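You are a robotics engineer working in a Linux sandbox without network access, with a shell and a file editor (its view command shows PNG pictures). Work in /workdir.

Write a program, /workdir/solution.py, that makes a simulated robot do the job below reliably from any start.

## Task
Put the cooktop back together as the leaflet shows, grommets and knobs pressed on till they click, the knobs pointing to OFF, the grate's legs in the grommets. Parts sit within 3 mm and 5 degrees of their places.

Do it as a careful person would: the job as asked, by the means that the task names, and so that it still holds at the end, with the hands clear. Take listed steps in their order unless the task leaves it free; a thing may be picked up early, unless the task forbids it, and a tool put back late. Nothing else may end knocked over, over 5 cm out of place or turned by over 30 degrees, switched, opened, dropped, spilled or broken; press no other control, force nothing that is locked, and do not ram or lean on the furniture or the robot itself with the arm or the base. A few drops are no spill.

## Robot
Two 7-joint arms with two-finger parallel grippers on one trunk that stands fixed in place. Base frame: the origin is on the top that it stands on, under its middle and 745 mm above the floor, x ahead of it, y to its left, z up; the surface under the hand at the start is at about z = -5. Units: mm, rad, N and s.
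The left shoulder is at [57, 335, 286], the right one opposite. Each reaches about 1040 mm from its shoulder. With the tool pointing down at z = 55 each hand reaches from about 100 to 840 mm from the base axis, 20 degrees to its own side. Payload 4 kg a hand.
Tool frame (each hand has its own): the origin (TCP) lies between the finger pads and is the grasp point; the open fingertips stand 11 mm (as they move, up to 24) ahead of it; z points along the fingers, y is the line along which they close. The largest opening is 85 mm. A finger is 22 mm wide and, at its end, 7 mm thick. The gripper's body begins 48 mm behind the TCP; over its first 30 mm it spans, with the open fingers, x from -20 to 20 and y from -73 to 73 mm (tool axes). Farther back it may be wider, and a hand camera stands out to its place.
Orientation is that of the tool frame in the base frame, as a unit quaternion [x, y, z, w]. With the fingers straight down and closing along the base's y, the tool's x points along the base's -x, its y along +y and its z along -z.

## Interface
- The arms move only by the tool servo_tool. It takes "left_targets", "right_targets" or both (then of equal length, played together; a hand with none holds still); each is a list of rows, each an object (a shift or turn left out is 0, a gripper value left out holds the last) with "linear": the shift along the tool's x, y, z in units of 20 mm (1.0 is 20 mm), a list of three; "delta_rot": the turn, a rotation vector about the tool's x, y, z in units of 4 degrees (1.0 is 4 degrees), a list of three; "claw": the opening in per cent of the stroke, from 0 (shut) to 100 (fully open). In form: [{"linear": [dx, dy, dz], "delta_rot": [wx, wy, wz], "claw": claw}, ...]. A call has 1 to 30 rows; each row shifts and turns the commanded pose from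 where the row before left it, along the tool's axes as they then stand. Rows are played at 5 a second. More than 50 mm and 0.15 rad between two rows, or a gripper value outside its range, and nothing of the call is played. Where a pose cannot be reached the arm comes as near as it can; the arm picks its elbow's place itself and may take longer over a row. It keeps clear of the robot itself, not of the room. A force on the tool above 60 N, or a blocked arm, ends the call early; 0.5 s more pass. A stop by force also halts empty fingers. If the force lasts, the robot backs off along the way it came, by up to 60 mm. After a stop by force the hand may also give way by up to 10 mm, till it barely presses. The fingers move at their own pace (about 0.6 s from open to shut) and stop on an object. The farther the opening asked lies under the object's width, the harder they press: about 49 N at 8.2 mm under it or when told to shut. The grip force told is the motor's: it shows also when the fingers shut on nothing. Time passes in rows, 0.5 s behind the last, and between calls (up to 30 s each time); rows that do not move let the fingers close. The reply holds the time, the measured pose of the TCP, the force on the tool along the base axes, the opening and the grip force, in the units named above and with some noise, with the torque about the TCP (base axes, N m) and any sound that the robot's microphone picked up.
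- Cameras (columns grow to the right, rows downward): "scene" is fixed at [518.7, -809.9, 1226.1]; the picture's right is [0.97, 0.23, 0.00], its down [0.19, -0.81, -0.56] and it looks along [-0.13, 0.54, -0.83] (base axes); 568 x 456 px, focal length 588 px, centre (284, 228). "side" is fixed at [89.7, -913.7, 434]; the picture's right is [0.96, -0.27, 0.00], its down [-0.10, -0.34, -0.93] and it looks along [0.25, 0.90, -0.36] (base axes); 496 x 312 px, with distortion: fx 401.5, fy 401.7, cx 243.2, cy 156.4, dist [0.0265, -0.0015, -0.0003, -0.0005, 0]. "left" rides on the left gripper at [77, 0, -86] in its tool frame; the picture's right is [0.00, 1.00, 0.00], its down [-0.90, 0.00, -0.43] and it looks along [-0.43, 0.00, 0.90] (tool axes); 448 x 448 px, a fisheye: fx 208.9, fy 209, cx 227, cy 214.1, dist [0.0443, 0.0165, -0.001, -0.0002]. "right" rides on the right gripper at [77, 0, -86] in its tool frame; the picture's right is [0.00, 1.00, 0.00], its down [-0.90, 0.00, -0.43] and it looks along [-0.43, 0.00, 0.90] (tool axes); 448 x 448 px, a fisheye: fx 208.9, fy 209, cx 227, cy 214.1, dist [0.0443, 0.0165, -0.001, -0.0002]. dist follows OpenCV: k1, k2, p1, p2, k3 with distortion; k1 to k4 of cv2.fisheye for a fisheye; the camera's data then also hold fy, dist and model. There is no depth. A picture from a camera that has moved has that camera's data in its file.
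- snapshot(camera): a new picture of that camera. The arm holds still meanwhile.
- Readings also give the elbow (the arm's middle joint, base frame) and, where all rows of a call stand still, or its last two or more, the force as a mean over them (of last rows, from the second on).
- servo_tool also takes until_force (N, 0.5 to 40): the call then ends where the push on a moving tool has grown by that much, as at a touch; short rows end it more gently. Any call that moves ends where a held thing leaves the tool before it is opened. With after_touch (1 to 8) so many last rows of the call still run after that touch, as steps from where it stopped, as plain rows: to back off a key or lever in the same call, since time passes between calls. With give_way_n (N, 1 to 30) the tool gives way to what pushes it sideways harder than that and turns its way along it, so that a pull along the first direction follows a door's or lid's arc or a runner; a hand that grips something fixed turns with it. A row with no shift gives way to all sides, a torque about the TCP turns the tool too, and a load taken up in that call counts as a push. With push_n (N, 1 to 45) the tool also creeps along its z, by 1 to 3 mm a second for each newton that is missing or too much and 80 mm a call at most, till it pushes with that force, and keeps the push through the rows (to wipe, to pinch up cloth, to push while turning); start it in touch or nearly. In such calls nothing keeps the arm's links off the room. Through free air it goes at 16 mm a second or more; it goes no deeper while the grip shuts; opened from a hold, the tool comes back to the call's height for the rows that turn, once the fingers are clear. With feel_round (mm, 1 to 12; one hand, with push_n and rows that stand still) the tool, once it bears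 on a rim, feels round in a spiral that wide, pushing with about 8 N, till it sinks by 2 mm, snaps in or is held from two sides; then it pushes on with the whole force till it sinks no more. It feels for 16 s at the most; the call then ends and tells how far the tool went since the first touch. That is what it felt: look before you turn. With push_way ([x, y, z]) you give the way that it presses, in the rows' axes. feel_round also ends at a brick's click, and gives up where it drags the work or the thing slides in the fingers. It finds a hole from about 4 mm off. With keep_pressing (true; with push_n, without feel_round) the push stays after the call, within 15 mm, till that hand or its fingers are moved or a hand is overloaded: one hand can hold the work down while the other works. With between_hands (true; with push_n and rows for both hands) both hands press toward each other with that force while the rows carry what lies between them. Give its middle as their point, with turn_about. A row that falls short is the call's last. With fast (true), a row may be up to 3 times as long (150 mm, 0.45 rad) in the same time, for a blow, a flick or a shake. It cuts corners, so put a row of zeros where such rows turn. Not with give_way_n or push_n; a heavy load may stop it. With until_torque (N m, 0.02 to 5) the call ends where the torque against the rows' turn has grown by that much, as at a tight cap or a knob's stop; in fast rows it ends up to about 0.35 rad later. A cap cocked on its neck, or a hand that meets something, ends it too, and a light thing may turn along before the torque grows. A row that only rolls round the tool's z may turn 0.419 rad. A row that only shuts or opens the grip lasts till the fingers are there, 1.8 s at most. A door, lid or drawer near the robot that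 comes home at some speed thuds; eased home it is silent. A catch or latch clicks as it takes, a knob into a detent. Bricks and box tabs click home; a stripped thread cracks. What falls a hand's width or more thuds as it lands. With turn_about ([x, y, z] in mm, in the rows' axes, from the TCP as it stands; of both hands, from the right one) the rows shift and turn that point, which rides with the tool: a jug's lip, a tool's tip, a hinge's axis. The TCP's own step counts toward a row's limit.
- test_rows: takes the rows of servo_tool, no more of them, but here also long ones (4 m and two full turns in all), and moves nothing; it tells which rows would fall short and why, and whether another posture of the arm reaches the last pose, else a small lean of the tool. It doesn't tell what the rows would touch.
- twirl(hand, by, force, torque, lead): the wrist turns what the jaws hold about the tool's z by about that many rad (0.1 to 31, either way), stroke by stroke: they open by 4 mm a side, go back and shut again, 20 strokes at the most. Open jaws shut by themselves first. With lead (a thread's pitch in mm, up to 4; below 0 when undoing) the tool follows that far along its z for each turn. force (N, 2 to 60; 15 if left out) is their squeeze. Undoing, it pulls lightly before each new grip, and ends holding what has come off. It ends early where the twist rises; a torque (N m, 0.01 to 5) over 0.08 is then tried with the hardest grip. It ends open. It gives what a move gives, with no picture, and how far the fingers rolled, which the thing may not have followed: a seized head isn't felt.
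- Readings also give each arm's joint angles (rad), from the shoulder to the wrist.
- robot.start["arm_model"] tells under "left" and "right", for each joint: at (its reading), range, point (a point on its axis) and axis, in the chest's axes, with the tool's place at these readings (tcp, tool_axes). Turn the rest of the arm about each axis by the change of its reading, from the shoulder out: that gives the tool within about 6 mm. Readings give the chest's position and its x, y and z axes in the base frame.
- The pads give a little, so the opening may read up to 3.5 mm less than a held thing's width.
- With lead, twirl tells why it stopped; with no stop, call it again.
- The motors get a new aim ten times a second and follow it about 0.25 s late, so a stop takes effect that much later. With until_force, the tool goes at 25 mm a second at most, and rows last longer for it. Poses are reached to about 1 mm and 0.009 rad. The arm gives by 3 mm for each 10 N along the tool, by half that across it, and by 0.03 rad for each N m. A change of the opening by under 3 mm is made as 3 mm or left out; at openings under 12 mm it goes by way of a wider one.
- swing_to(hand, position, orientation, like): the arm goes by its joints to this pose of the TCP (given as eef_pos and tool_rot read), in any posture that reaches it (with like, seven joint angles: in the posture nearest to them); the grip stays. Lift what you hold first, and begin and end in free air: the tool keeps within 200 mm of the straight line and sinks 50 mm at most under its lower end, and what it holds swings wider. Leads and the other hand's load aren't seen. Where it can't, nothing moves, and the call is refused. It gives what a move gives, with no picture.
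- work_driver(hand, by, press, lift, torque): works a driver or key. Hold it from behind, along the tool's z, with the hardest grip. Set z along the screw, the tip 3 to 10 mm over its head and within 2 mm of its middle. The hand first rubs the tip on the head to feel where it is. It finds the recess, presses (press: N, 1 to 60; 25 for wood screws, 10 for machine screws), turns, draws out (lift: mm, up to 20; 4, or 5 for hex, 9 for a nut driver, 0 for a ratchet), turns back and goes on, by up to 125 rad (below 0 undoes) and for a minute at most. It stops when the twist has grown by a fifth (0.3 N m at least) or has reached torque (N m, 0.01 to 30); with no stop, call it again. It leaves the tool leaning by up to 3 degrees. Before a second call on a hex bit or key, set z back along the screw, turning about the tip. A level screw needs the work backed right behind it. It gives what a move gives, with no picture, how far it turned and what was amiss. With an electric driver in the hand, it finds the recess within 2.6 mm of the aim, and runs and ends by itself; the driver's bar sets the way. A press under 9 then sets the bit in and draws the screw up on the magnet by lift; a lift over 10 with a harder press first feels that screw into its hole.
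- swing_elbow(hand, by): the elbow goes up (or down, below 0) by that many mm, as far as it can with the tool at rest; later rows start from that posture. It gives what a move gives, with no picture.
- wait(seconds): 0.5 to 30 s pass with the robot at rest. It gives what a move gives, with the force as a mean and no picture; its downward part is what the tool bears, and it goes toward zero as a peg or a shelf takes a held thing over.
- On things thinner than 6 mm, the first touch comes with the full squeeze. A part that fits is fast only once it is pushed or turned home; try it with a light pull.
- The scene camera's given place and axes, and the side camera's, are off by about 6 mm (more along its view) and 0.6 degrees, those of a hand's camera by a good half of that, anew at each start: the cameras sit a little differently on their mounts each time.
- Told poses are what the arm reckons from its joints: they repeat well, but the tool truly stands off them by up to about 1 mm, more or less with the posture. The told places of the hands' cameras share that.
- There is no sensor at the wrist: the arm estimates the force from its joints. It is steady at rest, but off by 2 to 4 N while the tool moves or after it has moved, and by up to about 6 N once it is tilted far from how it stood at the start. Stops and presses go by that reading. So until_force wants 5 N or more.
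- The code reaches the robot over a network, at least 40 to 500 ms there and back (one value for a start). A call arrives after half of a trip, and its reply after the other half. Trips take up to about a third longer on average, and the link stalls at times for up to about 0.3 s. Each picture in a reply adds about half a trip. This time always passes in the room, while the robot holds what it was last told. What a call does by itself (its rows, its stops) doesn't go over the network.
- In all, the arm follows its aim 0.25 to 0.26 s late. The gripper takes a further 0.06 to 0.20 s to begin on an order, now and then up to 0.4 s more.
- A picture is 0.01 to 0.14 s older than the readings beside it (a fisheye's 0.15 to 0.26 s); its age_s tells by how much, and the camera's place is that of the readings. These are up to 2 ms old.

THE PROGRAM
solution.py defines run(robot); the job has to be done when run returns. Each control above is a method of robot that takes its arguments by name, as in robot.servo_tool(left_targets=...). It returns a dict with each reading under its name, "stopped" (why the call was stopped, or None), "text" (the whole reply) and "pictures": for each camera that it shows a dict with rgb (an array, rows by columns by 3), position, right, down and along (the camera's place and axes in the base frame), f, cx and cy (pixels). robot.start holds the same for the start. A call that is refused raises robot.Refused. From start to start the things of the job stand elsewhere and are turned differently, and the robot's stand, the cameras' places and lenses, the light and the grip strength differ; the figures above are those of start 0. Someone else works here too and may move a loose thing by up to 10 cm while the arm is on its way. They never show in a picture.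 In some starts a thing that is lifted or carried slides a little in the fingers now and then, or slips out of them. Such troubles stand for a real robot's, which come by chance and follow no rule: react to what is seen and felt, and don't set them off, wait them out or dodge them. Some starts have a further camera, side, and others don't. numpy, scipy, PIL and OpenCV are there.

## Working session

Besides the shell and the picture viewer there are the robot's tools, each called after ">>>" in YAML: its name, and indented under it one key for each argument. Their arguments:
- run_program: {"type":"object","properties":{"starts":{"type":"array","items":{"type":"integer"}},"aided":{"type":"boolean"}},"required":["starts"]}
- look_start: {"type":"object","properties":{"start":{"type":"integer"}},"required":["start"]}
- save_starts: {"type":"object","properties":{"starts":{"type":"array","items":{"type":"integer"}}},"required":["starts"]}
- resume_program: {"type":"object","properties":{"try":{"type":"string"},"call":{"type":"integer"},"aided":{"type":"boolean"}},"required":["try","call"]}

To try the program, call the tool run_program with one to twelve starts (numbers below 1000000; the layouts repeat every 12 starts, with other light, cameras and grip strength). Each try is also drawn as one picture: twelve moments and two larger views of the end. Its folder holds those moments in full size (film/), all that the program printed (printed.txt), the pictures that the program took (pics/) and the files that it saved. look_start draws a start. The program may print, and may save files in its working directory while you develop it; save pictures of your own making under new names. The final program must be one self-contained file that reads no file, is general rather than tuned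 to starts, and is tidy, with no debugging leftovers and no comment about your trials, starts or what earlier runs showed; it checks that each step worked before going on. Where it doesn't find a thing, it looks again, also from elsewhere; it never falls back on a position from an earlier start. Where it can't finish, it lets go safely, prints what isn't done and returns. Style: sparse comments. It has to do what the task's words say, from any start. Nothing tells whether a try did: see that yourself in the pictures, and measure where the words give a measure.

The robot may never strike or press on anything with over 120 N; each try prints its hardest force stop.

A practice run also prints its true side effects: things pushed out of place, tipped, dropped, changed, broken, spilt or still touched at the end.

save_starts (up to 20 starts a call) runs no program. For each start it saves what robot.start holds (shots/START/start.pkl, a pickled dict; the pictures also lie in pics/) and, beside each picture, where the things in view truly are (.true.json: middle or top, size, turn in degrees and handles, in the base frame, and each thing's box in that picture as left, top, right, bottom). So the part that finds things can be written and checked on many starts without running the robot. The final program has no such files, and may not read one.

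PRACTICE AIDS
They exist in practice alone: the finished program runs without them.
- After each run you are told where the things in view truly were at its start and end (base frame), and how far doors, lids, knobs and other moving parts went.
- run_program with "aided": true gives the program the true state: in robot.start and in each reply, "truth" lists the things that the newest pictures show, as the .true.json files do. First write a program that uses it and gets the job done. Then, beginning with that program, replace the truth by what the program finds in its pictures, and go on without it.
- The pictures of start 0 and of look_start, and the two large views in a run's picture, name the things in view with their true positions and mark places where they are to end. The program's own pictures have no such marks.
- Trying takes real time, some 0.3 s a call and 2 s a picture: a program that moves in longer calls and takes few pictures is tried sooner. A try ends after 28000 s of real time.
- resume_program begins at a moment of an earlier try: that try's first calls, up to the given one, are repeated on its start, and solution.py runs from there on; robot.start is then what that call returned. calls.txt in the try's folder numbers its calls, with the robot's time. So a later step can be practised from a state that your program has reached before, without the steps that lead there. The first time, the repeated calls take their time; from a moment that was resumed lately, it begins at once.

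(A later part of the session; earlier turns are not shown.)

View /tmp/last.png

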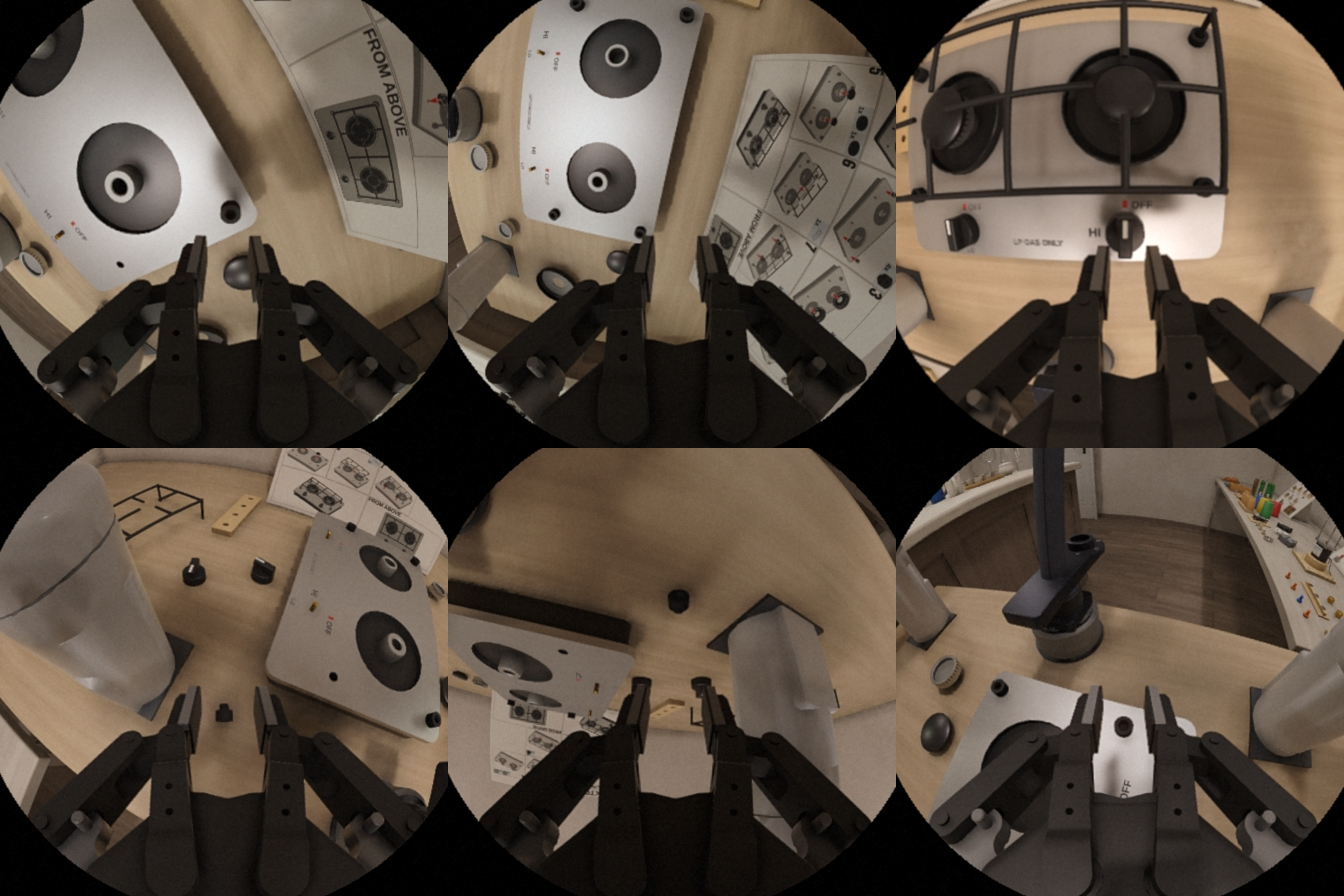

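```bash
cd /workdir && python dev/measure.py <<'EOF'
114: 250 18 27 -3; 166 47 44; 166 48 55; 166 48 69; 336 39 44; 336 38 55; 337 39 69; 251 43 68 -3; 330 -74 58 -3; 160 -65 58 -4; 410 107 45; 101 125 45; 402 -38 45; 93 -20 45
115: 343 169 26 -96; 378 250 43; 378 251 54; 378 251 68; 358 81 43; 359 81 54; 359 81 68; 368 166 66 84; 265 263 56 -96; 246 94 56 -96; 423 4 44; 313 328 44; 457 312 44; 279 20 44
116: 337 -38 25 -79; 378 -116 42; 345 50 53; 345 50 67; 346 50 42; 378 -116 53; 378 -116 67; 362 -33 66 101; 267 -138 56 -79; 234 28 56 -79; 320 -199 43; 260 105 43; 463 -171 43; 403 133 43
118: 325 117 21 -87.5; 354 32 38; 346 203 49; 346 203 63; 346 204 38; 354 33 49; 354 33 63; 350 119 61 93; 241 29 51 -87; 234 198 51 -88; 271 270 39; 429 -33 39; 284 -40 39; 416 276 39
119: 352 74 23 -87; 382 -10 40; 372 160 51; 372 161 65; 373 160 40; 382 -9 51; 382 -9 65; 376 76 64 -87; 269 -16 54 -87; 259 154 54 -87; 313 -84 41; 458 -76 41; 296 226 41; 441 234 41
120: 304 28 26 -87.4; 326 113 43; 326 114 54; 325 113 68; 333 -56 43; 333 -56 54; 333 -56 68; 329 29 67 -87; 220 -61 57 -88; 213 109 57 -88; 250 180 45; 264 -129 45; 395 187 45
121: 344 13 28 -86; 375 -70 45; 364 100 56; 364 100 70; 364 99 45; 374 -70 56; 374 -69 70; 369 15 69 -87; 261 -77 58 -86; 251 93 58 -86; 287 165 46; 432 174 46; 451 -135 46; 306 -144 46
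122: 284 86 25 -178; 200 59 42; 371 64 53; 370 64 67; 370 64 42; 200 58 53; 201 58 67; 285 61 66 -178; 197 172 56 -178; 367 177 56 -178; 128 129 43; 442 -6 43; 133 -16 43; 438 139 43
123: 352 -381 29 -96; 387 -299 46; 386 -299 57; 385 -299 71; 368 -469 46; 367 -468 57; 366 -468 71; 377 -384 69 84; 255 -456 59 -97; 274 -287 59 -96; 322 -222 47; 288 -530 47; 432 -546 47; 466 -238 47
124: 344 133 26 -100; 383 212 43; 384 212 54; 383 212 68; 354 44 43; 353 45 54; 353 45 68; 368 129 67 80; 272 233 57 -100; 242 65 57 -100; 412 -37 45; 269 -11 45; 325 294 45; 468 268 45
125: 311 10 23 -94; 331 -77 40; 341 93 51; 341 94 65; 342 93 40; 330 -76 51; 330 -76 65; 336 9 64 -94; 217 -69 53 -94; 228 100 53 -94; 418 158 41; 253 -142 41; 273 168 41; 398 -151 41
EOF
sed -n 138,152p runs/037_start120/calls.txt | tr '\n' ';'; echo; grep -l "above 60\|60 N" runs/03[2-8]*/log.txt; for f in $(grep -l "60 N" runs/03[2-8]*/log.txt); do echo $f; grep -B3 -A3 "60 N" $f | sed -E 's/ +/ /g' | cut -c1-230; done
```

```text
114 13 parts; worst 1.7 mm (grommet), worst turn 1 deg
115 13 parts; worst 1.6 mm (ring), worst turn 0 deg
116 13 parts; worst 1.0 mm (grommet), worst turn 0 deg
118 13 parts; worst 1.2 mm (ring), worst turn 0 deg
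119 13 parts; worst 1.3 mm (grate), worst turn 0 deg
120 12 parts; worst 1.4 mm (ring), worst turn 1 deg
121 13 parts; worst 1.7 mm (grommet), worst turn 1 deg
122 13 parts; worst 1.5 mm (knob), worst turn 0 deg
123 13 parts; worst 2.0 mm (Scap), worst turn 1 deg
124 13 parts; worst 1.5 mm (grommet), worst turn 0 deg
125 13 parts; worst 1.6 mm (knob), worst turn 0 deg
138 290.0 s snapshot;139 292.2 s swing_to;140 293.5 s wait;141 293.7 s snapshot;142 295.7 s swing_to;143 296.9 s wait;144 297.2 s snapshot;145 300.0 s swing_to;146 301.2 s wait;147 301.5 s snapshot;148 303.9 s swing_to;149 305.3 s wait;150 305.5 s snapshot;151 307.5 s servo_tool;152 309.5 s swing_to;
runs/034_start95/log.txt
runs/035_start2013/log.txt
runs/034_start95/log.txt
 155 339 held w 13.5 g 15.3 F[ 1. 1.1 -2.2] snap true[0.1 0.1 0.1] tilt 0/0
 158 343 held w 13.5 g 15.2 F[-0.9 1.7 -1.1] true[ 0.1 -0.2 0.2] tilt 1/0
 158 343 hob 0.94/0.14 [0.41, 0.09, 0.01] 0.05
 160 348 >> servo_tool None stopped in row 11 (left hand): the force on the tool passed its limit at 60 N (the readings are from after the stop); the commanded pose is now the measured one
 160 348 touch w 17.5 g 31.3 F[-0.7 2.1 -0.4] stopped in row 11 (left hand): h 3.8 true[ 0.5 -0.1 0.4] tilt 2/0
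 161 366 felt w 16.8 g 28.8 F[-1.3 14.5 5.6] h 4.0 true[0.8 0. 0.9] tilt 5/3
 166 373 mounted fit 0.98/1.00 [-0.3 0.3 -0. ] [-0. -0. 0.3] true[-0.1 0.4 1.7] tilt 0/0
runs/035_start2013/log.txt
 202 458 held w 13.6 g 13.6 F[ 0. -1. -0.8] snap true[ 2.2 0.6 -0. ] tilt 0/0
 207 469 held w 13.6 g 13.7 F[ 0.1 -2.9 -1.6] true[ 1.6 -0.2 -0.9] tilt 0/0
 207 469 hob 0.97/0.39 [-0.6, 0.06, -0.03] -0.04
 209 474 >> servo_tool None stopped in row 12 (left hand): the force on the tool passed its limit at 60 N (the readings are from after the stop); the commanded pose is now the measured one
 209 474 touch w 17.7 g 30.3 F[-2.7 -2.3 -1. ] stopped in row 12 (left hand): h 0.7 true[ 1.5 0. -0.1] tilt 2/0
 214 482 mounted fit 0.97/1.00 [-0.9 0.7 -0. ] [ 0. -0. 0.8] true[ 0.1 -0.4 0.4] tilt 0/0
 222 509 pressed w 0.0 g 37.0 F[ 0.2 -4.3 22.9] snap h 0.6 true[ 0.1 -0.4 -0.6] tilt 0/0
```

```bash
cd /workdir && grep -o "passed its limit at [0-9]* N" runs/*/log.txt runs/*/printed.txt 2>/dev/null | sed 's/passed its limit at//' | sort | uniq -c | tail -30; grep -n "GROMMET = " -A6 src/b_parts.py; grep -h " touch " runs/035_*/log.txt | sed -E 's/ +/ /g' | awk '$5>11 && $5<19.5 && $7<34 {printf "%s/%s ", $5,$7}'
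```

```text
      1 runs/016_start15/log.txt: 60 N
      1 runs/016_start22/log.txt: 60 N
      1 runs/017_start22/printed.txt: 60 N
      1 runs/019_start26/log.txt: 60 N
      1 runs/019_start32/log.txt: 60 N
      1 runs/020_start36/log.txt: 60 N
      1 runs/023_start56/log.txt: 88 N
      1 runs/024_start56/log.txt: 60 N
      1 runs/034_start95/log.txt: 60 N
      1 runs/035_start2013/log.txt: 60 N
125:GROMMET = Kind('grommet', drum(4.6, 0, 7) + drum(9, 7, 18), 9, 18, 7, grips(18, 9, 4.5),
126-               waist=12.5, tilts=(0, 56, 92, 180), clicks=True, squeeze=11)
127-RING = Kind('drip ring', drum(42, 0, 8) + drum(53.3, 8, 19), 53, 20, 21,
128-            grips(2.5, 11.5, 10.5, aside=51, most_lean=30)
129-            + grips(2.5, 11.5, 10.5, aside=-51, most_lean=30),
130-            marks=((drum(16.7, 0.5, 0.5), 'bright'),),
131-            walls=drum(42, 0, 2) + hoop(42, 8, 0, 8) + hoop(49.5, 3, 8, 19))
16.4/32.0 17.1/29.7 16.4/26.2 16.8/28.3 16.4/26.7 16.5/26.6 17.6/31.4 17.9/31.5 17.9/29.1 16.8/27.9 17.6/25.7 17.2/22.9 17.6/26.6 17.6/22.9 16.8/25.0 17.6/25.8 18.0/28.4 17.6/29.6 16.4/27.8 15.2/18.5 17.7/31.6 16.7/26.4 18.1/31.8 17.7/31.7 16.4/24.1 17.7/30.0 17.7/30.6 17.7/30.3 17.6/29.7 16.3/28.6 17.6/32.7 16.3/27.5 17.3/24.7 16.8/24.2 17.5/27.1 18.0/26.4 
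```

```bash
cd /workdir && for f in runs/016_start15 runs/016_start22 runs/019_start26 runs/019_start32 runs/020_start36 runs/023_start56 runs/024_start56; do echo "## $f"; grep -B2 -A1 "passed its limit at" $f/log.txt | sed -E 's/ +/ /g; s/\(the readings.*//' | cut -c1-170; done
```

```text
## runs/016_start15
 185 359 >> servo_tool None stopped in row 9 (left hand): the force on the tool changed by as much as was asked; the commanded pose now lies on the row's line, as far alo
 185 359 touch w 16.0 g 22.1 F[2.4 0.1 0.8] stopped in row 9 (left hand): h 6.9 true[-0.2 -0.9 0.5] tilt 2/0
 186 362 >> servo_tool None stopped in row 6 (left hand): the force on the tool passed its limit at 60 N 
 186 362 felt w 16.3 g 30.1 F[ 2.1 -0.3 2.6] stopped in row 6 (left hand): h 3.6 true[-0.4 -0.2 1.5] tilt 2/0
## runs/016_start22
 169 306 confirm fit 0.99/1.00 [-0.2 0.4 0. ] [-0. -0. 0.] true[ 0.1 -0.4 0.9] tilt 0/0
 172 311 confirm fit 0.94/1.00 [-0.2 -0.5 0. ] [-0. 0. -0.] true[0.3 0.1 0.9] tilt 0/0
 175 316 >> servo_tool None stopped in row 1 (left hand): the force on the tool passed its limit at 60 N 
 175 316 gripped w 14.0 g 10.6 F[-0.6 0.7 0.2] snap stopped in row 1 (left hand): true[-0.2 -0.1 -0.2] tilt 0/0
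## runs/019_start26
 227 456 hob 0.89/0.39 [-0.86, -0.39, 0.05] -0.24
 229 461 touch w 16.8 g 28.5 F[-1.1 -2. -1. ] stopped in row 7 (left hand): h 8.2 true[0.5 0.5 2.2] tilt 1/0
 230 464 >> servo_tool None stopped in row 6 (left hand): the force on the tool passed its limit at 60 N 
 230 464 felt w 16.5 g 28.6 F[ 0.6 -2.3 1.9] stopped in row 6 (left hand): h 3.4 true[ 0.5 -0.5 2.3] tilt 1/1
## runs/019_start32
 120 248 hob 0.99/0.23 [-0.6, -0.48, -0.01] 0.01
 127 259 touch w 17.6 g 30.3 F[-1.9 -1.3 -0.2] stopped in row 11 (left hand): h 6.1 true[ 0.5 0.6 -0.4] tilt 1/0
 128 267 >> servo_tool None stopped in row 6 (left hand): the force on the tool passed its limit at 60 N 
 128 267 felt w 16.8 g 28.6 F[-0.6 -1.5 3.1] stopped in row 6 (left hand): h 3.3 true[ 1.2 -0.4 -0.1] tilt 2/3
## runs/020_start36
 249 432 hob 0.91/0.21 [0.83, 0.13, 0.03] -0.16
 256 439 touch w 17.6 g 34.1 F[-0.4 -0.1 0.6] stopped in row 8 (left hand): h 6.0 true[ 0.3 0. -1. ] tilt 1/0
 257 441 >> servo_tool None stopped in row 6 (left hand): the force on the tool passed its limit at 60 N 
 257 441 felt w 17.6 g 34.1 F[0.5 0.6 0.1] stopped in row 6 (left hand): h 1.7 true[ 0.6 0.4 -0.2] tilt 0/0
## runs/023_start56
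 192 387 touch w 17.6 g 36.5 F[ 2.1 -0.4 2. ] stopped in row 9 (right hand): h 6.5 true[-0.4 -0.3 0.4] tilt 31/0
 193 398 felt w 16.7 g 34.5 F[ 0.6 -2. 1.2] stopped in row 6 (right hand): h 4.4 true[-1.5 0.1 -0.4] tilt 38/1
 199 409 >> servo_tool None stopped in row 12 (right hand): the force on the tool passed its limit at 88 N 
 200 412 pressed w 0.0 g 32.5 F[-1.1 -7.3 24.9] h 6.4 true[-32.3 21.8 -38.8] tilt 90/0
## runs/024_start56
 364 772 hob 0.87/0.41 [-0.12, 0.12, -0.08] -0.07
 366 778 touch w 16.5 g 27.8 F[ 0.5 -2.6 1.3] stopped in row 9 (right hand): h 5.7 true[ 0.6 -0.1 -0.1] tilt 0/0
 367 784 >> servo_tool None stopped in row 6 (right hand): the force on the tool passed its limit at 60 N 
 367 784 felt w 16.7 g 27.6 F[ 0. -0.8 2.1] stopped in row 6 (right hand): h 2.7 true[ 0.2 -0. 0.2] tilt 2/0
```

>>> run_program:
  starts: [126,127,128,129,130,131,132,133,134,135,136,137]

```text
start 126: the program ran to its end; ended at 809 s after 500 calls; force stops 0; side effects: none; picture: runs/039_start126/film.png
truly, at the start (base frame, mm): cooktop middle [250.0, 18.0, 20.0], turned -3.0 degrees; drip ring middle [300.0, -356.0, 1.0], turned -84.0 degrees; large burner crown middle [134.0, -210.0, 4.0], turned 76.0 degrees; large burner cap middle [297.0, -197.0, -2.0], turned -108.0 degrees; drip ring middle [458.0, -373.0, 1.0], turned 47.0 degrees; small burner crown middle [488.0, -185.0, 4.0], turned 42.0 degrees; small burner cap middle [607.0, -212.0, -2.0], turned -111.0 degrees; pan grate middle [446.0, 546.0, 14.0], turned -5.0 degrees; gas knob middle [213.0, 355.0, 5.0], turned 149.0 degrees; gas knob middle [290.0, 240.0, 5.0], turned -127.0 degrees; grate grommet middle [237.0, 217.0, 0.0], turned -35.0 degrees; grate grommet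 middle [445.0, 207.0, 0.0], turned -63.0 degrees; grate grommet middle [634.0, 370.0, 0.0], turned -105.0 degrees; grate grommet middle [376.0, 250.0, 0.0], turned -147.0 degrees; leaflet middle [621.0, 72.0, 124.0], turned -91.0 degrees; grommet block middle [453.0, 314.0, -2.0], turned -91.0 degrees
truly, at the end (base frame, mm): cooktop middle [250.0, 18.0, 20.0], turned -3.0 degrees; drip ring middle [167.0, 48.0, 37.0], turned -55.0 degrees; large burner crown middle [166.0, 48.0, 48.0], turned 88.0 degrees; large burner cap middle [166.0, 47.0, 62.0], turned -111.0 degrees; drip ring middle [336.0, 39.0, 37.0], turned 102.0 degrees; small burner crown middle [337.0, 38.0, 48.0], turned 38.0 degrees; small burner cap middle [337.0, 39.0, 62.0], turned -69.0 degrees; pan grate middle [251.0, 43.0, 61.0], turned -3.0 degrees; gas knob middle [330.0, -74.0, 51.0], turned -3.0 degrees; gas knob middle [160.0, -65.0, 51.0], turned -4.0 degrees; grate grommet middle [410.0, 107.0, 38.0], turned -59.0 degrees; grate grommet middle [101.0, 124.0, 38.0], turned -99.0 degrees; grate grommet middle [402.0, -38.0, 38.0], turned -123.0 degrees; grate grommet middle [93.0, -20.0, 38.0], turned 45.0 degrees
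The cooktop is assembled.

start 127: the program ran to its end; ended at 171 s after 110 calls; force stops 0; side effects: none; picture: runs/039_start127/film.png
truly, at the start (base frame, mm): cooktop middle [343.0, 169.0, 19.0], turned -96.0 degrees; drip ring middle [207.0, -182.0, 0.0], turned 36.0 degrees; large burner crown middle [300.0, -64.0, 3.0], turned 92.0 degrees; large burner cap middle [39.0, 130.0, -3.0], turned -119.0 degrees; drip ring middle [364.0, -239.0, 0.0], turned -17.0 degrees; small burner crown middle [395.0, -80.0, 3.0], turned 149.0 degrees; small burner cap middle [514.0, -148.0, -3.0], turned 153.0 degrees; pan grate middle [575.0, 552.0, 13.0], turned 177.0 degrees; gas knob middle [163.0, 113.0, 4.0], turned 96.0 degrees; gas knob middle [194.0, 358.0, 4.0], turned 24.0 degrees; grate grommet middle [259.0, 521.0, -1.0], turned 17.0 degrees; grate grommet middle [251.0, 601.0, -1.0], turned -135.0 degrees; grate grommet middle [508.0, 433.0, -1.0], turned 83.0 degrees; grate grommet middle [494.0, 215.0, -1.0], turned 22.0 degrees; grommet block middle [473.0, 394.0, -3.0], turned -96.0 degrees; leaflet middle [625.0, 124.0, 123.0], turned -100.0 degrees
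truly, at the end (base frame, mm): cooktop middle [343.0, 169.0, 19.0], turned -96.0 degrees; drip ring middle [207.0, -182.0, 0.0], turned 36.0 degrees; large burner crown middle [300.0, -64.0, 3.0], turned 92.0 degrees; large burner cap middle [39.0, 130.0, -3.0], turned -119.0 degrees; drip ring middle [364.0, -239.0, 0.0], turned -17.0 degrees; small burner crown middle [395.0, -80.0, 3.0], turned 149.0 degrees; small burner cap middle [514.0, -148.0, -3.0], turned 153.0 degrees; pan grate middle [575.0, 552.0, 13.0], turned 177.0 degrees; gas knob middle [163.0, 113.0, 4.0], turned 96.0 degrees; gas knob middle [194.0, 358.0, 4.0], turned 24.0 degrees; grate grommet middle [259.0, 521.0, -1.0], turned 17.0 degrees; grate grommet middle [251.0, 601.0, -1.0], turned -135.0 degrees; grate grommet middle [508.0, 433.0, -1.0], turned 83.0 degrees; grate grommet middle [494.0, 215.0, -1.0], turned 22.0 degrees
Stopped: the cooktop and its leaflet were not found within reach. Not mounted: grommet, grommet, grommet, grommet, drip ring, drip ring, large crown, small crown, large cap, small cap, grate, knob, knob.

start 128: the program ran to its end; ended at 694 s after 447 calls; force stops 0; side effects: none; picture: runs/039_start128/film.png
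truly, at the start (base frame, mm): cooktop middle [337.0, -38.0, 21.0], turned -79.0 degrees; drip ring middle [220.0, -395.0, 2.0], turned 28.0 degrees; large burner crown middle [358.0, -383.0, 5.0], turned 6.0 degrees; large burner cap middle [157.0, -158.0, -1.0], turned 133.0 degrees; drip ring middle [516.0, -442.0, 2.0], turned 10.0 degrees; small burner crown middle [422.0, -296.0, 5.0], turned 14.0 degrees; small burner cap middle [507.0, -278.0, -1.0], turned -36.0 degrees; pan grate middle [397.0, 437.0, 15.0], turned -174.0 degrees; gas knob middle [126.0, -66.0, 6.0], turned 170.0 degrees; gas knob middle [185.0, 206.0, 6.0], turned -116.0 degrees; grate grommet middle [262.0, 233.0, 1.0], turned -85.0 degrees; grate grommet middle [148.0, 289.0, 1.0], turned -97.0 degrees; grate grommet middle [457.0, 255.0, 7.0], turned -100.0 degrees; grate grommet middle [427.0, 194.0, 1.0], turned 96.0 degrees; grommet block middle [435.0, 259.0, -1.0], turned -100.0 degrees; leaflet middle [588.0, 7.0, 125.0], turned -84.0 degrees
truly, at the end (base frame, mm): cooktop middle [337.0, -38.0, 21.0], turned -79.0 degrees; drip ring middle [379.0, -118.0, 38.0], turned 97.0 degrees; large burner crown middle [345.0, 51.0, 49.0], turned 77.0 degrees; large burner cap middle [345.0, 51.0, 63.0], turned 130.0 degrees; drip ring middle [345.0, 50.0, 38.0], turned 81.0 degrees; small burner crown middle [378.0, -116.0, 49.0], turned 40.0 degrees; small burner cap middle [378.0, -116.0, 63.0], turned -69.0 degrees; pan grate middle [361.0, -33.0, 62.0], turned 101.0 degrees; gas knob middle [267.0, -138.0, 52.0], turned -79.0 degrees; gas knob middle [234.0, 28.0, 52.0], turned -79.0 degrees; grate grommet middle [260.0, 105.0, 39.0], turned -107.0 degrees; grate grommet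 middle [320.0, -199.0, 39.0], turned -78.0 degrees; grate grommet middle [463.0, -171.0, 39.0], turned -138.0 degrees
The cooktop is assembled.

start 129: the program ran to its end; ended at 784 s after 478 calls; force stops 0; side effects: none; picture: runs/039_start129/film.png
truly, at the start (base frame, mm): cooktop middle [255.0, 124.0, 21.0], turned -179.0 degrees; drip ring middle [223.0, -313.0, 2.0], turned 159.0 degrees; large burner crown middle [132.0, -175.0, 5.0], turned -12.0 degrees; large burner cap middle [392.0, -87.0, -1.0], turned 38.0 degrees; drip ring middle [509.0, -225.0, 2.0], turned -40.0 degrees; small burner crown middle [276.0, -80.0, 5.0], turned -180.0 degrees; small burner cap middle [330.0, -176.0, -1.0], turned -112.0 degrees; pan grate middle [237.0, 560.0, 15.0], turned 170.0 degrees; gas knob middle [349.0, 281.0, 6.0], turned 162.0 degrees; gas knob middle [228.0, 294.0, 6.0], turned -39.0 degrees; grate grommet middle [438.0, 327.0, 1.0], turned 172.0 degrees; grate grommet middle [471.0, 210.0, 1.0], turned -95.0 degrees; grate grommet middle [486.0, 288.0, 1.0], turned -86.0 degrees; grate grommet middle [407.0, 289.0, 1.0], turned 73.0 degrees; grommet block middle [450.0, 364.0, -1.0], turned -91.0 degrees; leaflet middle [621.0, 125.0, 125.0], turned -91.0 degrees
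truly, at the end (base frame, mm): cooktop middle [255.0, 124.0, 21.0], turned -179.0 degrees; drip ring middle [170.0, 99.0, 38.0], turned 176.0 degrees; large burner crown middle [340.0, 100.0, 49.0], turned -72.0 degrees; large burner cap middle [340.0, 100.0, 63.0], turned 68.0 degrees; drip ring middle [340.0, 100.0, 38.0], turned 5.0 degrees; small burner crown middle [170.0, 98.0, 49.0], turned -164.0 degrees; small burner cap middle [170.0, 99.0, 63.0], turned -67.0 degrees; pan grate middle [255.0, 100.0, 62.0], turned 1.0 degrees; gas knob middle [339.0, 213.0, 52.0], turned -179.0 degrees; gas knob middle [169.0, 211.0, 52.0], turned -179.0 degrees; grate grommet middle [101.0, 25.0, 39.0], turned 69.0 degrees; grate grommet middle [409.0, 174.0, 39.0], turned -52.0 degrees; grate grommet middle [99.0, 170.0, 39.0], turned 99.0 degrees; grate grommet middle [411.0, 29.0, 39.0], turned 46.0 degrees
The cooktop is assembled.

start 130: the program ran to its end; ended at 1146 s after 702 calls; force stops 0; side effects: none; picture: runs/039_start130/film.png
truly, at the start (base frame, mm): cooktop middle [325.0, 117.0, 24.0], turned -87.0 degrees; drip ring middle [218.0, -311.0, 5.0], turned -140.0 degrees; large burner crown middle [110.0, -56.0, 8.0], turned 10.0 degrees; large burner cap middle [401.0, -105.0, 2.0], turned -85.0 degrees; drip ring middle [493.0, -331.0, 5.0], turned 53.0 degrees; small burner crown middle [562.0, -152.0, 8.0], turned 52.0 degrees; small burner cap middle [367.0, -224.0, 2.0], turned -152.0 degrees; pan grate middle [317.0, 591.0, 17.0], turned 82.0 degrees; gas knob middle [602.0, 395.0, 8.0], turned -58.0 degrees; gas knob middle [144.0, 115.0, 8.0], turned 18.0 degrees; grate grommet middle [269.0, 386.0, 4.0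], turned 53.0 degrees; grate grommet middle [476.0, 199.0, 4.0], turned 143.0 degrees; grate grommet middle [274.0, 335.0, 4.0], turned -68.0 degrees; grate grommet middle [527.0, 419.0, 4.0], turned 142.0 degrees; grommet block middle [420.0, 360.0, 1.0], turned -87.0 degrees; leaflet middle [610.0, 123.0, 128.0], turned -86.0 degrees
truly, at the end (base frame, mm): cooktop middle [325.0, 118.0, 24.0], turned -87.0 degrees; drip ring middle [346.0, 204.0, 41.0], turned -32.0 degrees; large burner crown middle [346.0, 204.0, 52.0], turned -18.0 degrees; large burner cap middle [346.0, 204.0, 66.0], turned -23.0 degrees; drip ring middle [354.0, 33.0, 41.0], turned 117.0 degrees; small burner crown middle [354.0, 34.0, 52.0], turned 129.0 degrees; small burner cap middle [354.0, 34.0, 66.0], turned -119.0 degrees; pan grate middle [350.0, 119.0, 65.0], turned 93.0 degrees; gas knob middle [241.0, 29.0, 54.0], turned -87.0 degrees; gas knob middle [233.0, 198.0, 54.0], turned -87.0 degrees; grate grommet middle [284.0, -39.0, 42.0], turned 25.0 degrees; grate grommet middle [415.0, 277.0, 42.0], turned 146.0 degrees; grate grommet middle [429.0, -33.0, 42.0], turned -5.0 degrees; grate grommet middle [270.0, 270.0, 42.0], turned 99.0 degrees
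Setback with the grommet: the left arm stopped on its way: stopped (left hand): the held thing left the tool; the commanded pose is now the measured one.
Setback with the grommet: a grommet was no longer in its place.
Setback with the grommet: it did not stay in its seat.
Setback with the drip ring: it slipped out of the fingers.
The cooktop is assembled.

start 131: the program ran to its end; ended at 951 s after 476 calls; force stops 0; side effects: none; picture: runs/039_start131/film.png
truly, at the start (base frame, mm): cooktop middle [352.0, 74.0, 26.0], turned -87.0 degrees; drip ring middle [225.0, -341.0, 7.0], turned -88.0 degrees; large burner crown middle [113.0, -209.0, 10.0], turned 8.0 degrees; large burner cap middle [175.0, -74.0, 4.0], turned -160.0 degrees; drip ring middle [393.0, -268.0, 7.0], turned -130.0 degrees; small burner crown middle [536.0, -213.0, 10.0], turned -171.0 degrees; small burner cap middle [600.0, -241.0, 4.0], turned 89.0 degrees; pan grate middle [445.0, 524.0, 20.0], turned -70.0 degrees; gas knob middle [125.0, 101.0, 11.0], turned -10.0 degrees; gas knob middle [130.0, 40.0, 11.0], turned -51.0 degrees; grate grommet middle [60.0, 200.0, 6.0], turned -118.0 degrees; grate grommet middle [241.0, 290.0, 6.0], turned -180.0 degrees; grate grommet middle [222.0, 363.0, 6.0], turned -22.0 degrees; grate grommet middle [614.0, 351.0, 6.0], turned 119.0 degrees; leaflet middle [596.0, 59.0, 130.0], turned -86.0 degrees; grommet block middle [430.0, 302.0, 4.0], turned -86.0 degrees
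truly, at the end (base frame, mm): cooktop middle [352.0, 74.0, 26.0], turned -87.0 degrees; drip ring middle [382.0, -10.0, 43.0], turned 4.0 degrees; large burner crown middle [372.0, 160.0, 54.0], turned 56.0 degrees; large burner cap middle [373.0, 160.0, 68.0], turned -142.0 degrees; drip ring middle [373.0, 160.0, 43.0], turned -37.0 degrees; small burner crown middle [382.0, -10.0, 54.0], turned 163.0 degrees; small burner cap middle [381.0, -10.0, 68.0], turned -163.0 degrees; pan grate middle [377.0, 75.0, 67.0], turned -87.0 degrees; gas knob middle [269.0, -16.0, 57.0], turned -87.0 degrees; gas knob middle [259.0, 154.0, 57.0], turned -87.0 degrees; grate grommet middle [313.0, -84.0, 44.0], turned -56.0 degrees; grate grommet middle [458.0, -76.0, 44.0], turned -124.0 degrees; grate grommet middle [296.0, 226.0, 44.0], turned -77.0 degrees; grate grommet middle [441.0, 234.0, 44.0], turned 150.0 degrees
The cooktop is assembled.

start 132: the program ran to its end; ended at 967 s after 499 calls; force stops 0; side effects: none; picture: runs/039_start132/film.png
truly, at the start (base frame, mm): cooktop middle [307.0, 27.0, 22.0], turned -86.0 degrees; drip ring middle [237.0, -352.0, 3.0], turned 156.0 degrees; large burner crown middle [67.0, -76.0, 6.0], turned -172.0 degrees; large burner cap middle [381.0, -230.0, 0.0], turned -146.0 degrees; drip ring middle [406.0, -376.0, 3.0], turned -52.0 degrees; small burner crown middle [122.0, -221.0, 6.0], turned -73.0 degrees; small burner cap middle [624.0, -294.0, 0.0], turned 116.0 degrees; pan grate middle [379.0, 490.0, 15.0], turned -78.0 degrees; gas knob middle [223.0, 297.0, 6.0], turned 19.0 degrees; gas knob middle [133.0, 247.0, 6.0], turned 17.0 degrees; grate grommet middle [139.0, 135.0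, 2.0], turned 159.0 degrees; grate grommet middle [136.0, 347.0, 2.0], turned 87.0 degrees; grate grommet middle [443.0, 232.0, 2.0], turned -64.0 degrees; grate grommet middle [541.0, 250.0, 2.0], turned 63.0 degrees; leaflet middle [609.0, -22.0, 126.0], turned -87.0 degrees; grommet block middle [397.0, 271.0, -1.0], turned -86.0 degrees
truly, at the end (base frame, mm): cooktop middle [307.0, 27.0, 22.0], turned -87.0 degrees; drip ring middle [327.0, 113.0, 39.0], turned -140.0 degrees; large burner crown middle [327.0, 114.0, 50.0], turned -63.0 degrees; large burner cap middle [328.0, 114.0, 64.0], turned -128.0 degrees; drip ring middle [337.0, -56.0, 39.0], turned -4.0 degrees; small burner crown middle [337.0, -56.0, 50.0], turned -70.0 degrees; small burner cap middle [337.0, -56.0, 64.0], turned -166.0 degrees; pan grate middle [332.0, 29.0, 63.0], turned -87.0 degrees; gas knob middle [214.0, 107.0, 52.0], turned -87.0 degrees; gas knob middle [223.0, -62.0, 52.0], turned -87.0 degrees; grate grommet middle [250.0, 180.0, 40.0], turned -167.0 degrees; grate grommet middle [268.0, -130.0, 40.0], turned -96.0 degrees; grate grommet middle [413.0, -122.0, 40.0], turned -95.0 degrees; grate grommet middle [395.0, 188.0, 40.0], turned 51.0 degrees
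Setback with the grommet: the right arm refused a swing: it found no way there; nothing moved.
Setback with the grommet: the right arm refused a swing: it found no way there; nothing moved.
The cooktop is assembled.

start 133: the program ran to its end; ended at 890 s after 557 calls; force stops 0; side effects: none; picture: runs/039_start133/film.png
truly, at the start (base frame, mm): cooktop middle [344.0, 13.0, 26.0], turned -86.0 degrees; drip ring middle [260.0, -372.0, 7.0], turned 165.0 degrees; large burner crown middle [170.0, -81.0, 10.0], turned -66.0 degrees; large burner cap middle [302.0, -224.0, 4.0], turned 3.0 degrees; drip ring middle [429.0, -269.0, 7.0], turned -113.0 degrees; small burner crown middle [528.0, -451.0, 10.0], turned -167.0 degrees; small burner cap middle [575.0, -300.0, 4.0], turned -123.0 degrees; pan grate middle [391.0, 499.0, 20.0], turned -89.0 degrees; gas knob middle [133.0, 83.0, 11.0], turned 151.0 degrees; gas knob middle [486.0, 124.0, 11.0], turned 93.0 degrees; grate grommet middle [153.0, 321.0, 6.0], turned 6.0 degrees; grate grommet middle [190.0, 98.0, 6.0], turned -41.0 degrees; grate grommet middle [457.0, 228.0, 6.0], turned 25.0 degrees; grate grommet middle [553.0, 331.0, 6.0], turned 113.0 degrees; leaflet middle [622.0, 31.0, 130.0], turned -86.0 degrees; grommet block middle [434.0, 257.0, 4.0], turned -86.0 degrees
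truly, at the end (base frame, mm): cooktop middle [344.0, 13.0, 26.0], turned -86.0 degrees; drip ring middle [375.0, -71.0, 43.0], turned -147.0 degrees; large burner crown middle [363.0, 100.0, 54.0], turned -78.0 degrees; large burner cap middle [363.0, 100.0, 68.0], turned 37.0 degrees; drip ring middle [364.0, 99.0, 43.0], turned -50.0 degrees; small burner crown middle [374.0, -70.0, 54.0], turned -119.0 degrees; small burner cap middle [374.0, -69.0, 68.0], turned -105.0 degrees; pan grate middle [369.0, 15.0, 67.0], turned -87.0 degrees; gas knob middle [251.0, 93.0, 57.0], turned -86.0 degrees; gas knob middle [261.0, -77.0, 57.0], turned -87.0 degrees; grate grommet middle [306.0, -144.0, 44.0], turned 57.0 degrees; grate grommet middle [432.0, 174.0, 44.0], turned 20.0 degrees; grate grommet middle [287.0, 165.0, 44.0], turned -4.0 degrees; grate grommet middle [451.0, -135.0, 44.0], turned 71.0 degrees
Setback with the large cap: it did not go into its seat.
Setback with the grate: it slipped out of the fingers.
The cooktop is assembled.

start 134: the program ran to its end; ended at 839 s after 482 calls; force stops 0; side effects: none; picture: runs/039_start134/film.png
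truly, at the start (base frame, mm): cooktop middle [284.0, 86.0, 26.0], turned -178.0 degrees; drip ring middle [300.0, -299.0, 7.0], turned 106.0 degrees; large burner crown middle [136.0, -162.0, 10.0], turned -76.0 degrees; large burner cap middle [221.0, -117.0, 4.0], turned -101.0 degrees; drip ring middle [472.0, -330.0, 7.0], turned 143.0 degrees; small burner crown middle [455.0, -102.0, 10.0], turned -113.0 degrees; small burner cap middle [496.0, -186.0, 4.0], turned -44.0 degrees; pan grate middle [245.0, 528.0, 20.0], turned -17.0 degrees; gas knob middle [214.0, 339.0, 11.0], turned 106.0 degrees; gas knob middle [264.0, 250.0, 11.0], turned -14.0 degrees; grate grommet middle [141.0, 249.0, 6.0], turned -81.0 degrees; grate grommet middle [389.0, 295.0, 6.0], turned 8.0 degrees; grate grommet middle [505.0, 456.0, 6.0], turned 88.0 degrees; grate grommet middle [507.0, 411.0, 6.0], turned 69.0 degrees; grommet block middle [420.0, 355.0, 4.0], turned -89.0 degrees; leaflet middle [610.0, 117.0, 130.0], turned -89.0 degrees
truly, at the end (base frame, mm): cooktop middle [284.0, 86.0, 26.0], turned -178.0 degrees; drip ring middle [200.0, 58.0, 43.0], turned -177.0 degrees; large burner crown middle [370.0, 64.0, 54.0], turned -134.0 degrees; large burner cap middle [370.0, 64.0, 68.0], turned -99.0 degrees; drip ring middle [369.0, 64.0, 43.0], turned -156.0 degrees; small burner crown middle [200.0, 59.0, 54.0], turned -66.0 degrees; small burner cap middle [201.0, 59.0, 68.0], turned 2.0 degrees; pan grate middle [285.0, 61.0, 67.0], turned -178.0 degrees; gas knob middle [197.0, 172.0, 57.0], turned -178.0 degrees; gas knob middle [367.0, 177.0, 57.0], turned -178.0 degrees; grate grommet middle [128.0, 129.0, 44.0], turned -19.0 degrees; grate grommet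 middle [442.0, -6.0, 44.0], turned -34.0 degrees; grate grommet middle [438.0, 139.0, 44.0], turned -147.0 degrees; grate grommet middle [133.0, -16.0, 44.0], turned -52.0 degrees
Setback with the grommet: a grommet was no longer in its place.
The cooktop is assembled.

start 135: the program ran to its end; ended at 817 s after 513 calls; force stops 0; side effects: none; picture: runs/039_start135/film.png
truly, at the start (base frame, mm): cooktop middle [346.0, 219.0, 19.0], turned -96.0 degrees; drip ring middle [163.0, -184.0, 0.0], turned 121.0 degrees; large burner crown middle [152.0, 76.0, 3.0], turned -16.0 degrees; large burner cap middle [456.0, -79.0, -3.0], turned -36.0 degrees; drip ring middle [501.0, -226.0, 0.0], turned 138.0 degrees; small burner crown middle [618.0, -38.0, 3.0], turned 31.0 degrees; small burner cap middle [354.0, -39.0, -3.0], turned -10.0 degrees; pan grate middle [253.0, 633.0, 13.0], turned 167.0 degrees; gas knob middle [172.0, 197.0, 4.0], turned -5.0 degrees; gas knob middle [486.0, 544.0, 4.0], turned -168.0 degrees; grate grommet middle [163.0, 441.0, -1.0], turned 34.0 degrees; grate grommet middle [145.0, 398.0, -1.0], turned 24.0 degrees; grate grommet middle [603.0, 552.0, -1.0], turned 87.0 degrees; grate grommet middle [545.0, 533.0, -1.0], turned -175.0 degrees; leaflet middle [614.0, 223.0, 123.0], turned -91.0 degrees; grommet block middle [429.0, 465.0, -3.0], turned -89.0 degrees
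truly, at the end (base frame, mm): cooktop middle [346.0, 219.0, 19.0], turned -96.0 degrees; drip ring middle [381.0, 300.0, 36.0], turned -156.0 degrees; large burner crown middle [380.0, 301.0, 47.0], turned 52.0 degrees; large burner cap middle [381.0, 301.0, 61.0], turned 3.0 degrees; drip ring middle [362.0, 131.0, 36.0], turned -155.0 degrees; small burner crown middle [362.0, 131.0, 47.0], turned 174.0 degrees; small burner cap middle [361.0, 132.0, 61.0], turned 14.0 degrees; pan grate middle [371.0, 216.0, 60.0], turned 84.0 degrees; gas knob middle [249.0, 144.0, 50.0], turned -96.0 degrees; gas knob middle [268.0, 313.0, 50.0], turned -96.0 degrees; grate grommet middle [316.0, 378.0, 37.0], turned -20.0 degrees; grate grommet middle [281.0, 70.0, 37.0], turned -80.0 degrees; grate grommet middle [425.0, 54.0, 37.0], turned 33.0 degrees; grate grommet middle [460.0, 362.0, 37.0], turned 162.0 degrees
Setback with the grate: it did not lie as expected.
The cooktop is assembled.

start 136: the program ran to its end; ended at 838 s after 512 calls; force stops 0; side effects: none; picture: runs/039_start136/film.png
truly, at the start (base frame, mm): cooktop middle [344.0, 133.0, 23.0], turned -100.0 degrees; drip ring middle [137.0, -165.0, 4.0], turned -92.0 degrees; large burner crown middle [257.0, -231.0, 7.0], turned 122.0 degrees; large burner cap middle [114.0, 45.0, 1.0], turned 35.0 degrees; drip ring middle [477.0, -300.0, 4.0], turned 42.0 degrees; small burner crown middle [572.0, -161.0, 7.0], turned 165.0 degrees; small burner cap middle [280.0, -105.0, 1.0], turned 54.0 degrees; pan grate middle [537.0, 625.0, 16.0], turned -148.0 degrees; gas knob middle [134.0, 183.0, 7.0], turned -37.0 degrees; gas knob middle [266.0, 428.0, 7.0], turned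 127.0 degrees; grate grommet middle [499.0, 355.0, 3.0], turned 58.0 degrees; grate grommet middle [312.0, 541.0, 3.0], turned -41.0 degrees; grate grommet middle [607.0, 417.0, 3.0], turned -142.0 degrees; grate grommet middle [395.0, 352.0, 3.0], turned 97.0 degrees; grommet block middle [470.0, 400.0, 0.0], turned -95.0 degrees; leaflet middle [640.0, 139.0, 126.0], turned -95.0 degrees
truly, at the end (base frame, mm): cooktop middle [344.0, 133.0, 23.0], turned -100.0 degrees; drip ring middle [384.0, 211.0, 40.0], turned -28.0 degrees; large burner crown middle [383.0, 212.0, 51.0], turned 172.0 degrees; large burner cap middle [384.0, 212.0, 65.0], turned 40.0 degrees; drip ring middle [354.0, 44.0, 40.0], turned -16.0 degrees; small burner crown middle [353.0, 45.0, 51.0], turned 125.0 degrees; small burner cap middle [353.0, 45.0, 65.0], turned 74.0 degrees; pan grate middle [368.0, 129.0, 63.0], turned 80.0 degrees; gas knob middle [272.0, 232.0, 53.0], turned -100.0 degrees; gas knob middle [242.0, 65.0, 53.0], turned -101.0 degrees; grate grommet middle [412.0, -37.0, 41.0], turned 4.0 degrees; grate grommet middle [269.0, -11.0, 41.0], turned -144.0 degrees; grate grommet middle [325.0, 294.0, 41.0], turned -167.0 degrees; grate grommet middle [467.0, 268.0, 41.0], turned 69.0 degrees
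Setback with the grate: it slipped out of the fingers.
The cooktop is assembled.

start 137: the program ran to its end; ended at 982 s after 642 calls; force stops 0; side effects: none; picture: runs/039_start137/film.png
truly, at the start (base frame, mm): cooktop middle [311.0, 10.0, 23.0], turned -94.0 degrees; drip ring middle [203.0, -406.0, 4.0], turned -105.0 degrees; large burner crown middle [106.0, -122.0, 7.0], turned 72.0 degrees; large burner cap middle [184.0, -280.0, 1.0], turned 114.0 degrees; drip ring middle [397.0, -292.0, 4.0], turned 95.0 degrees; small burner crown middle [390.0, -414.0, 7.0], turned 92.0 degrees; small burner cap middle [528.0, -304.0, 1.0], turned -1.0 degrees; pan grate middle [385.0, 476.0, 16.0], turned -35.0 degrees; gas knob middle [86.0, 25.0, 7.0], turned 35.0 degrees; gas knob middle [166.0, 210.0, 7.0], turned -95.0 degrees; grate grommet middle [474.0, 226.0, 3.0], turned 180.0 degrees; grate grommet middle [99.0, 174.0, 3.0], turned 22.0 degrees; grate grommet middle [285.0, 281.0, 3.0], turned 21.0 degrees; grate grommet middle [470.0, 93.0, 3.0], turned -95.0 degrees; leaflet middle [598.0, -44.0, 126.0], turned -92.0 degrees; grommet block middle [335.0, 258.0, 0.0], turned -70.0 degrees
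truly, at the end (base frame, mm): cooktop middle [311.0, 10.0, 23.0], turned -94.0 degrees; drip ring middle [330.0, -76.0, 40.0], turned 9.0 degrees; large burner crown middle [341.0, 94.0, 51.0], turned 99.0 degrees; large burner cap middle [342.0, 94.0, 65.0], turned 156.0 degrees; drip ring middle [342.0, 93.0, 40.0], turned -179.0 degrees; small burner crown middle [330.0, -77.0, 51.0], turned 149.0 degrees; small burner cap middle [331.0, -77.0, 65.0], turned 24.0 degrees; pan grate middle [335.0, 9.0, 63.0], turned -94.0 degrees; gas knob middle [217.0, -69.0, 53.0], turned -94.0 degrees; gas knob middle [228.0, 100.0, 53.0], turned -94.0 degrees; grate grommet middle [273.0, 168.0, 41.0], turned 77.0 degrees; grate grommet middle [253.0, -142.0, 41.0], turned -5.0 degrees; grate grommet middle [398.0, -151.0, 41.0], turned -66.0 degrees
Setback with the grommet: the fingers did not close on it.
Setback with the grommet: it did not lie as expected.
Setback with the small cap: a small cap was no longer in its place.
The cooktop is assembled.
```

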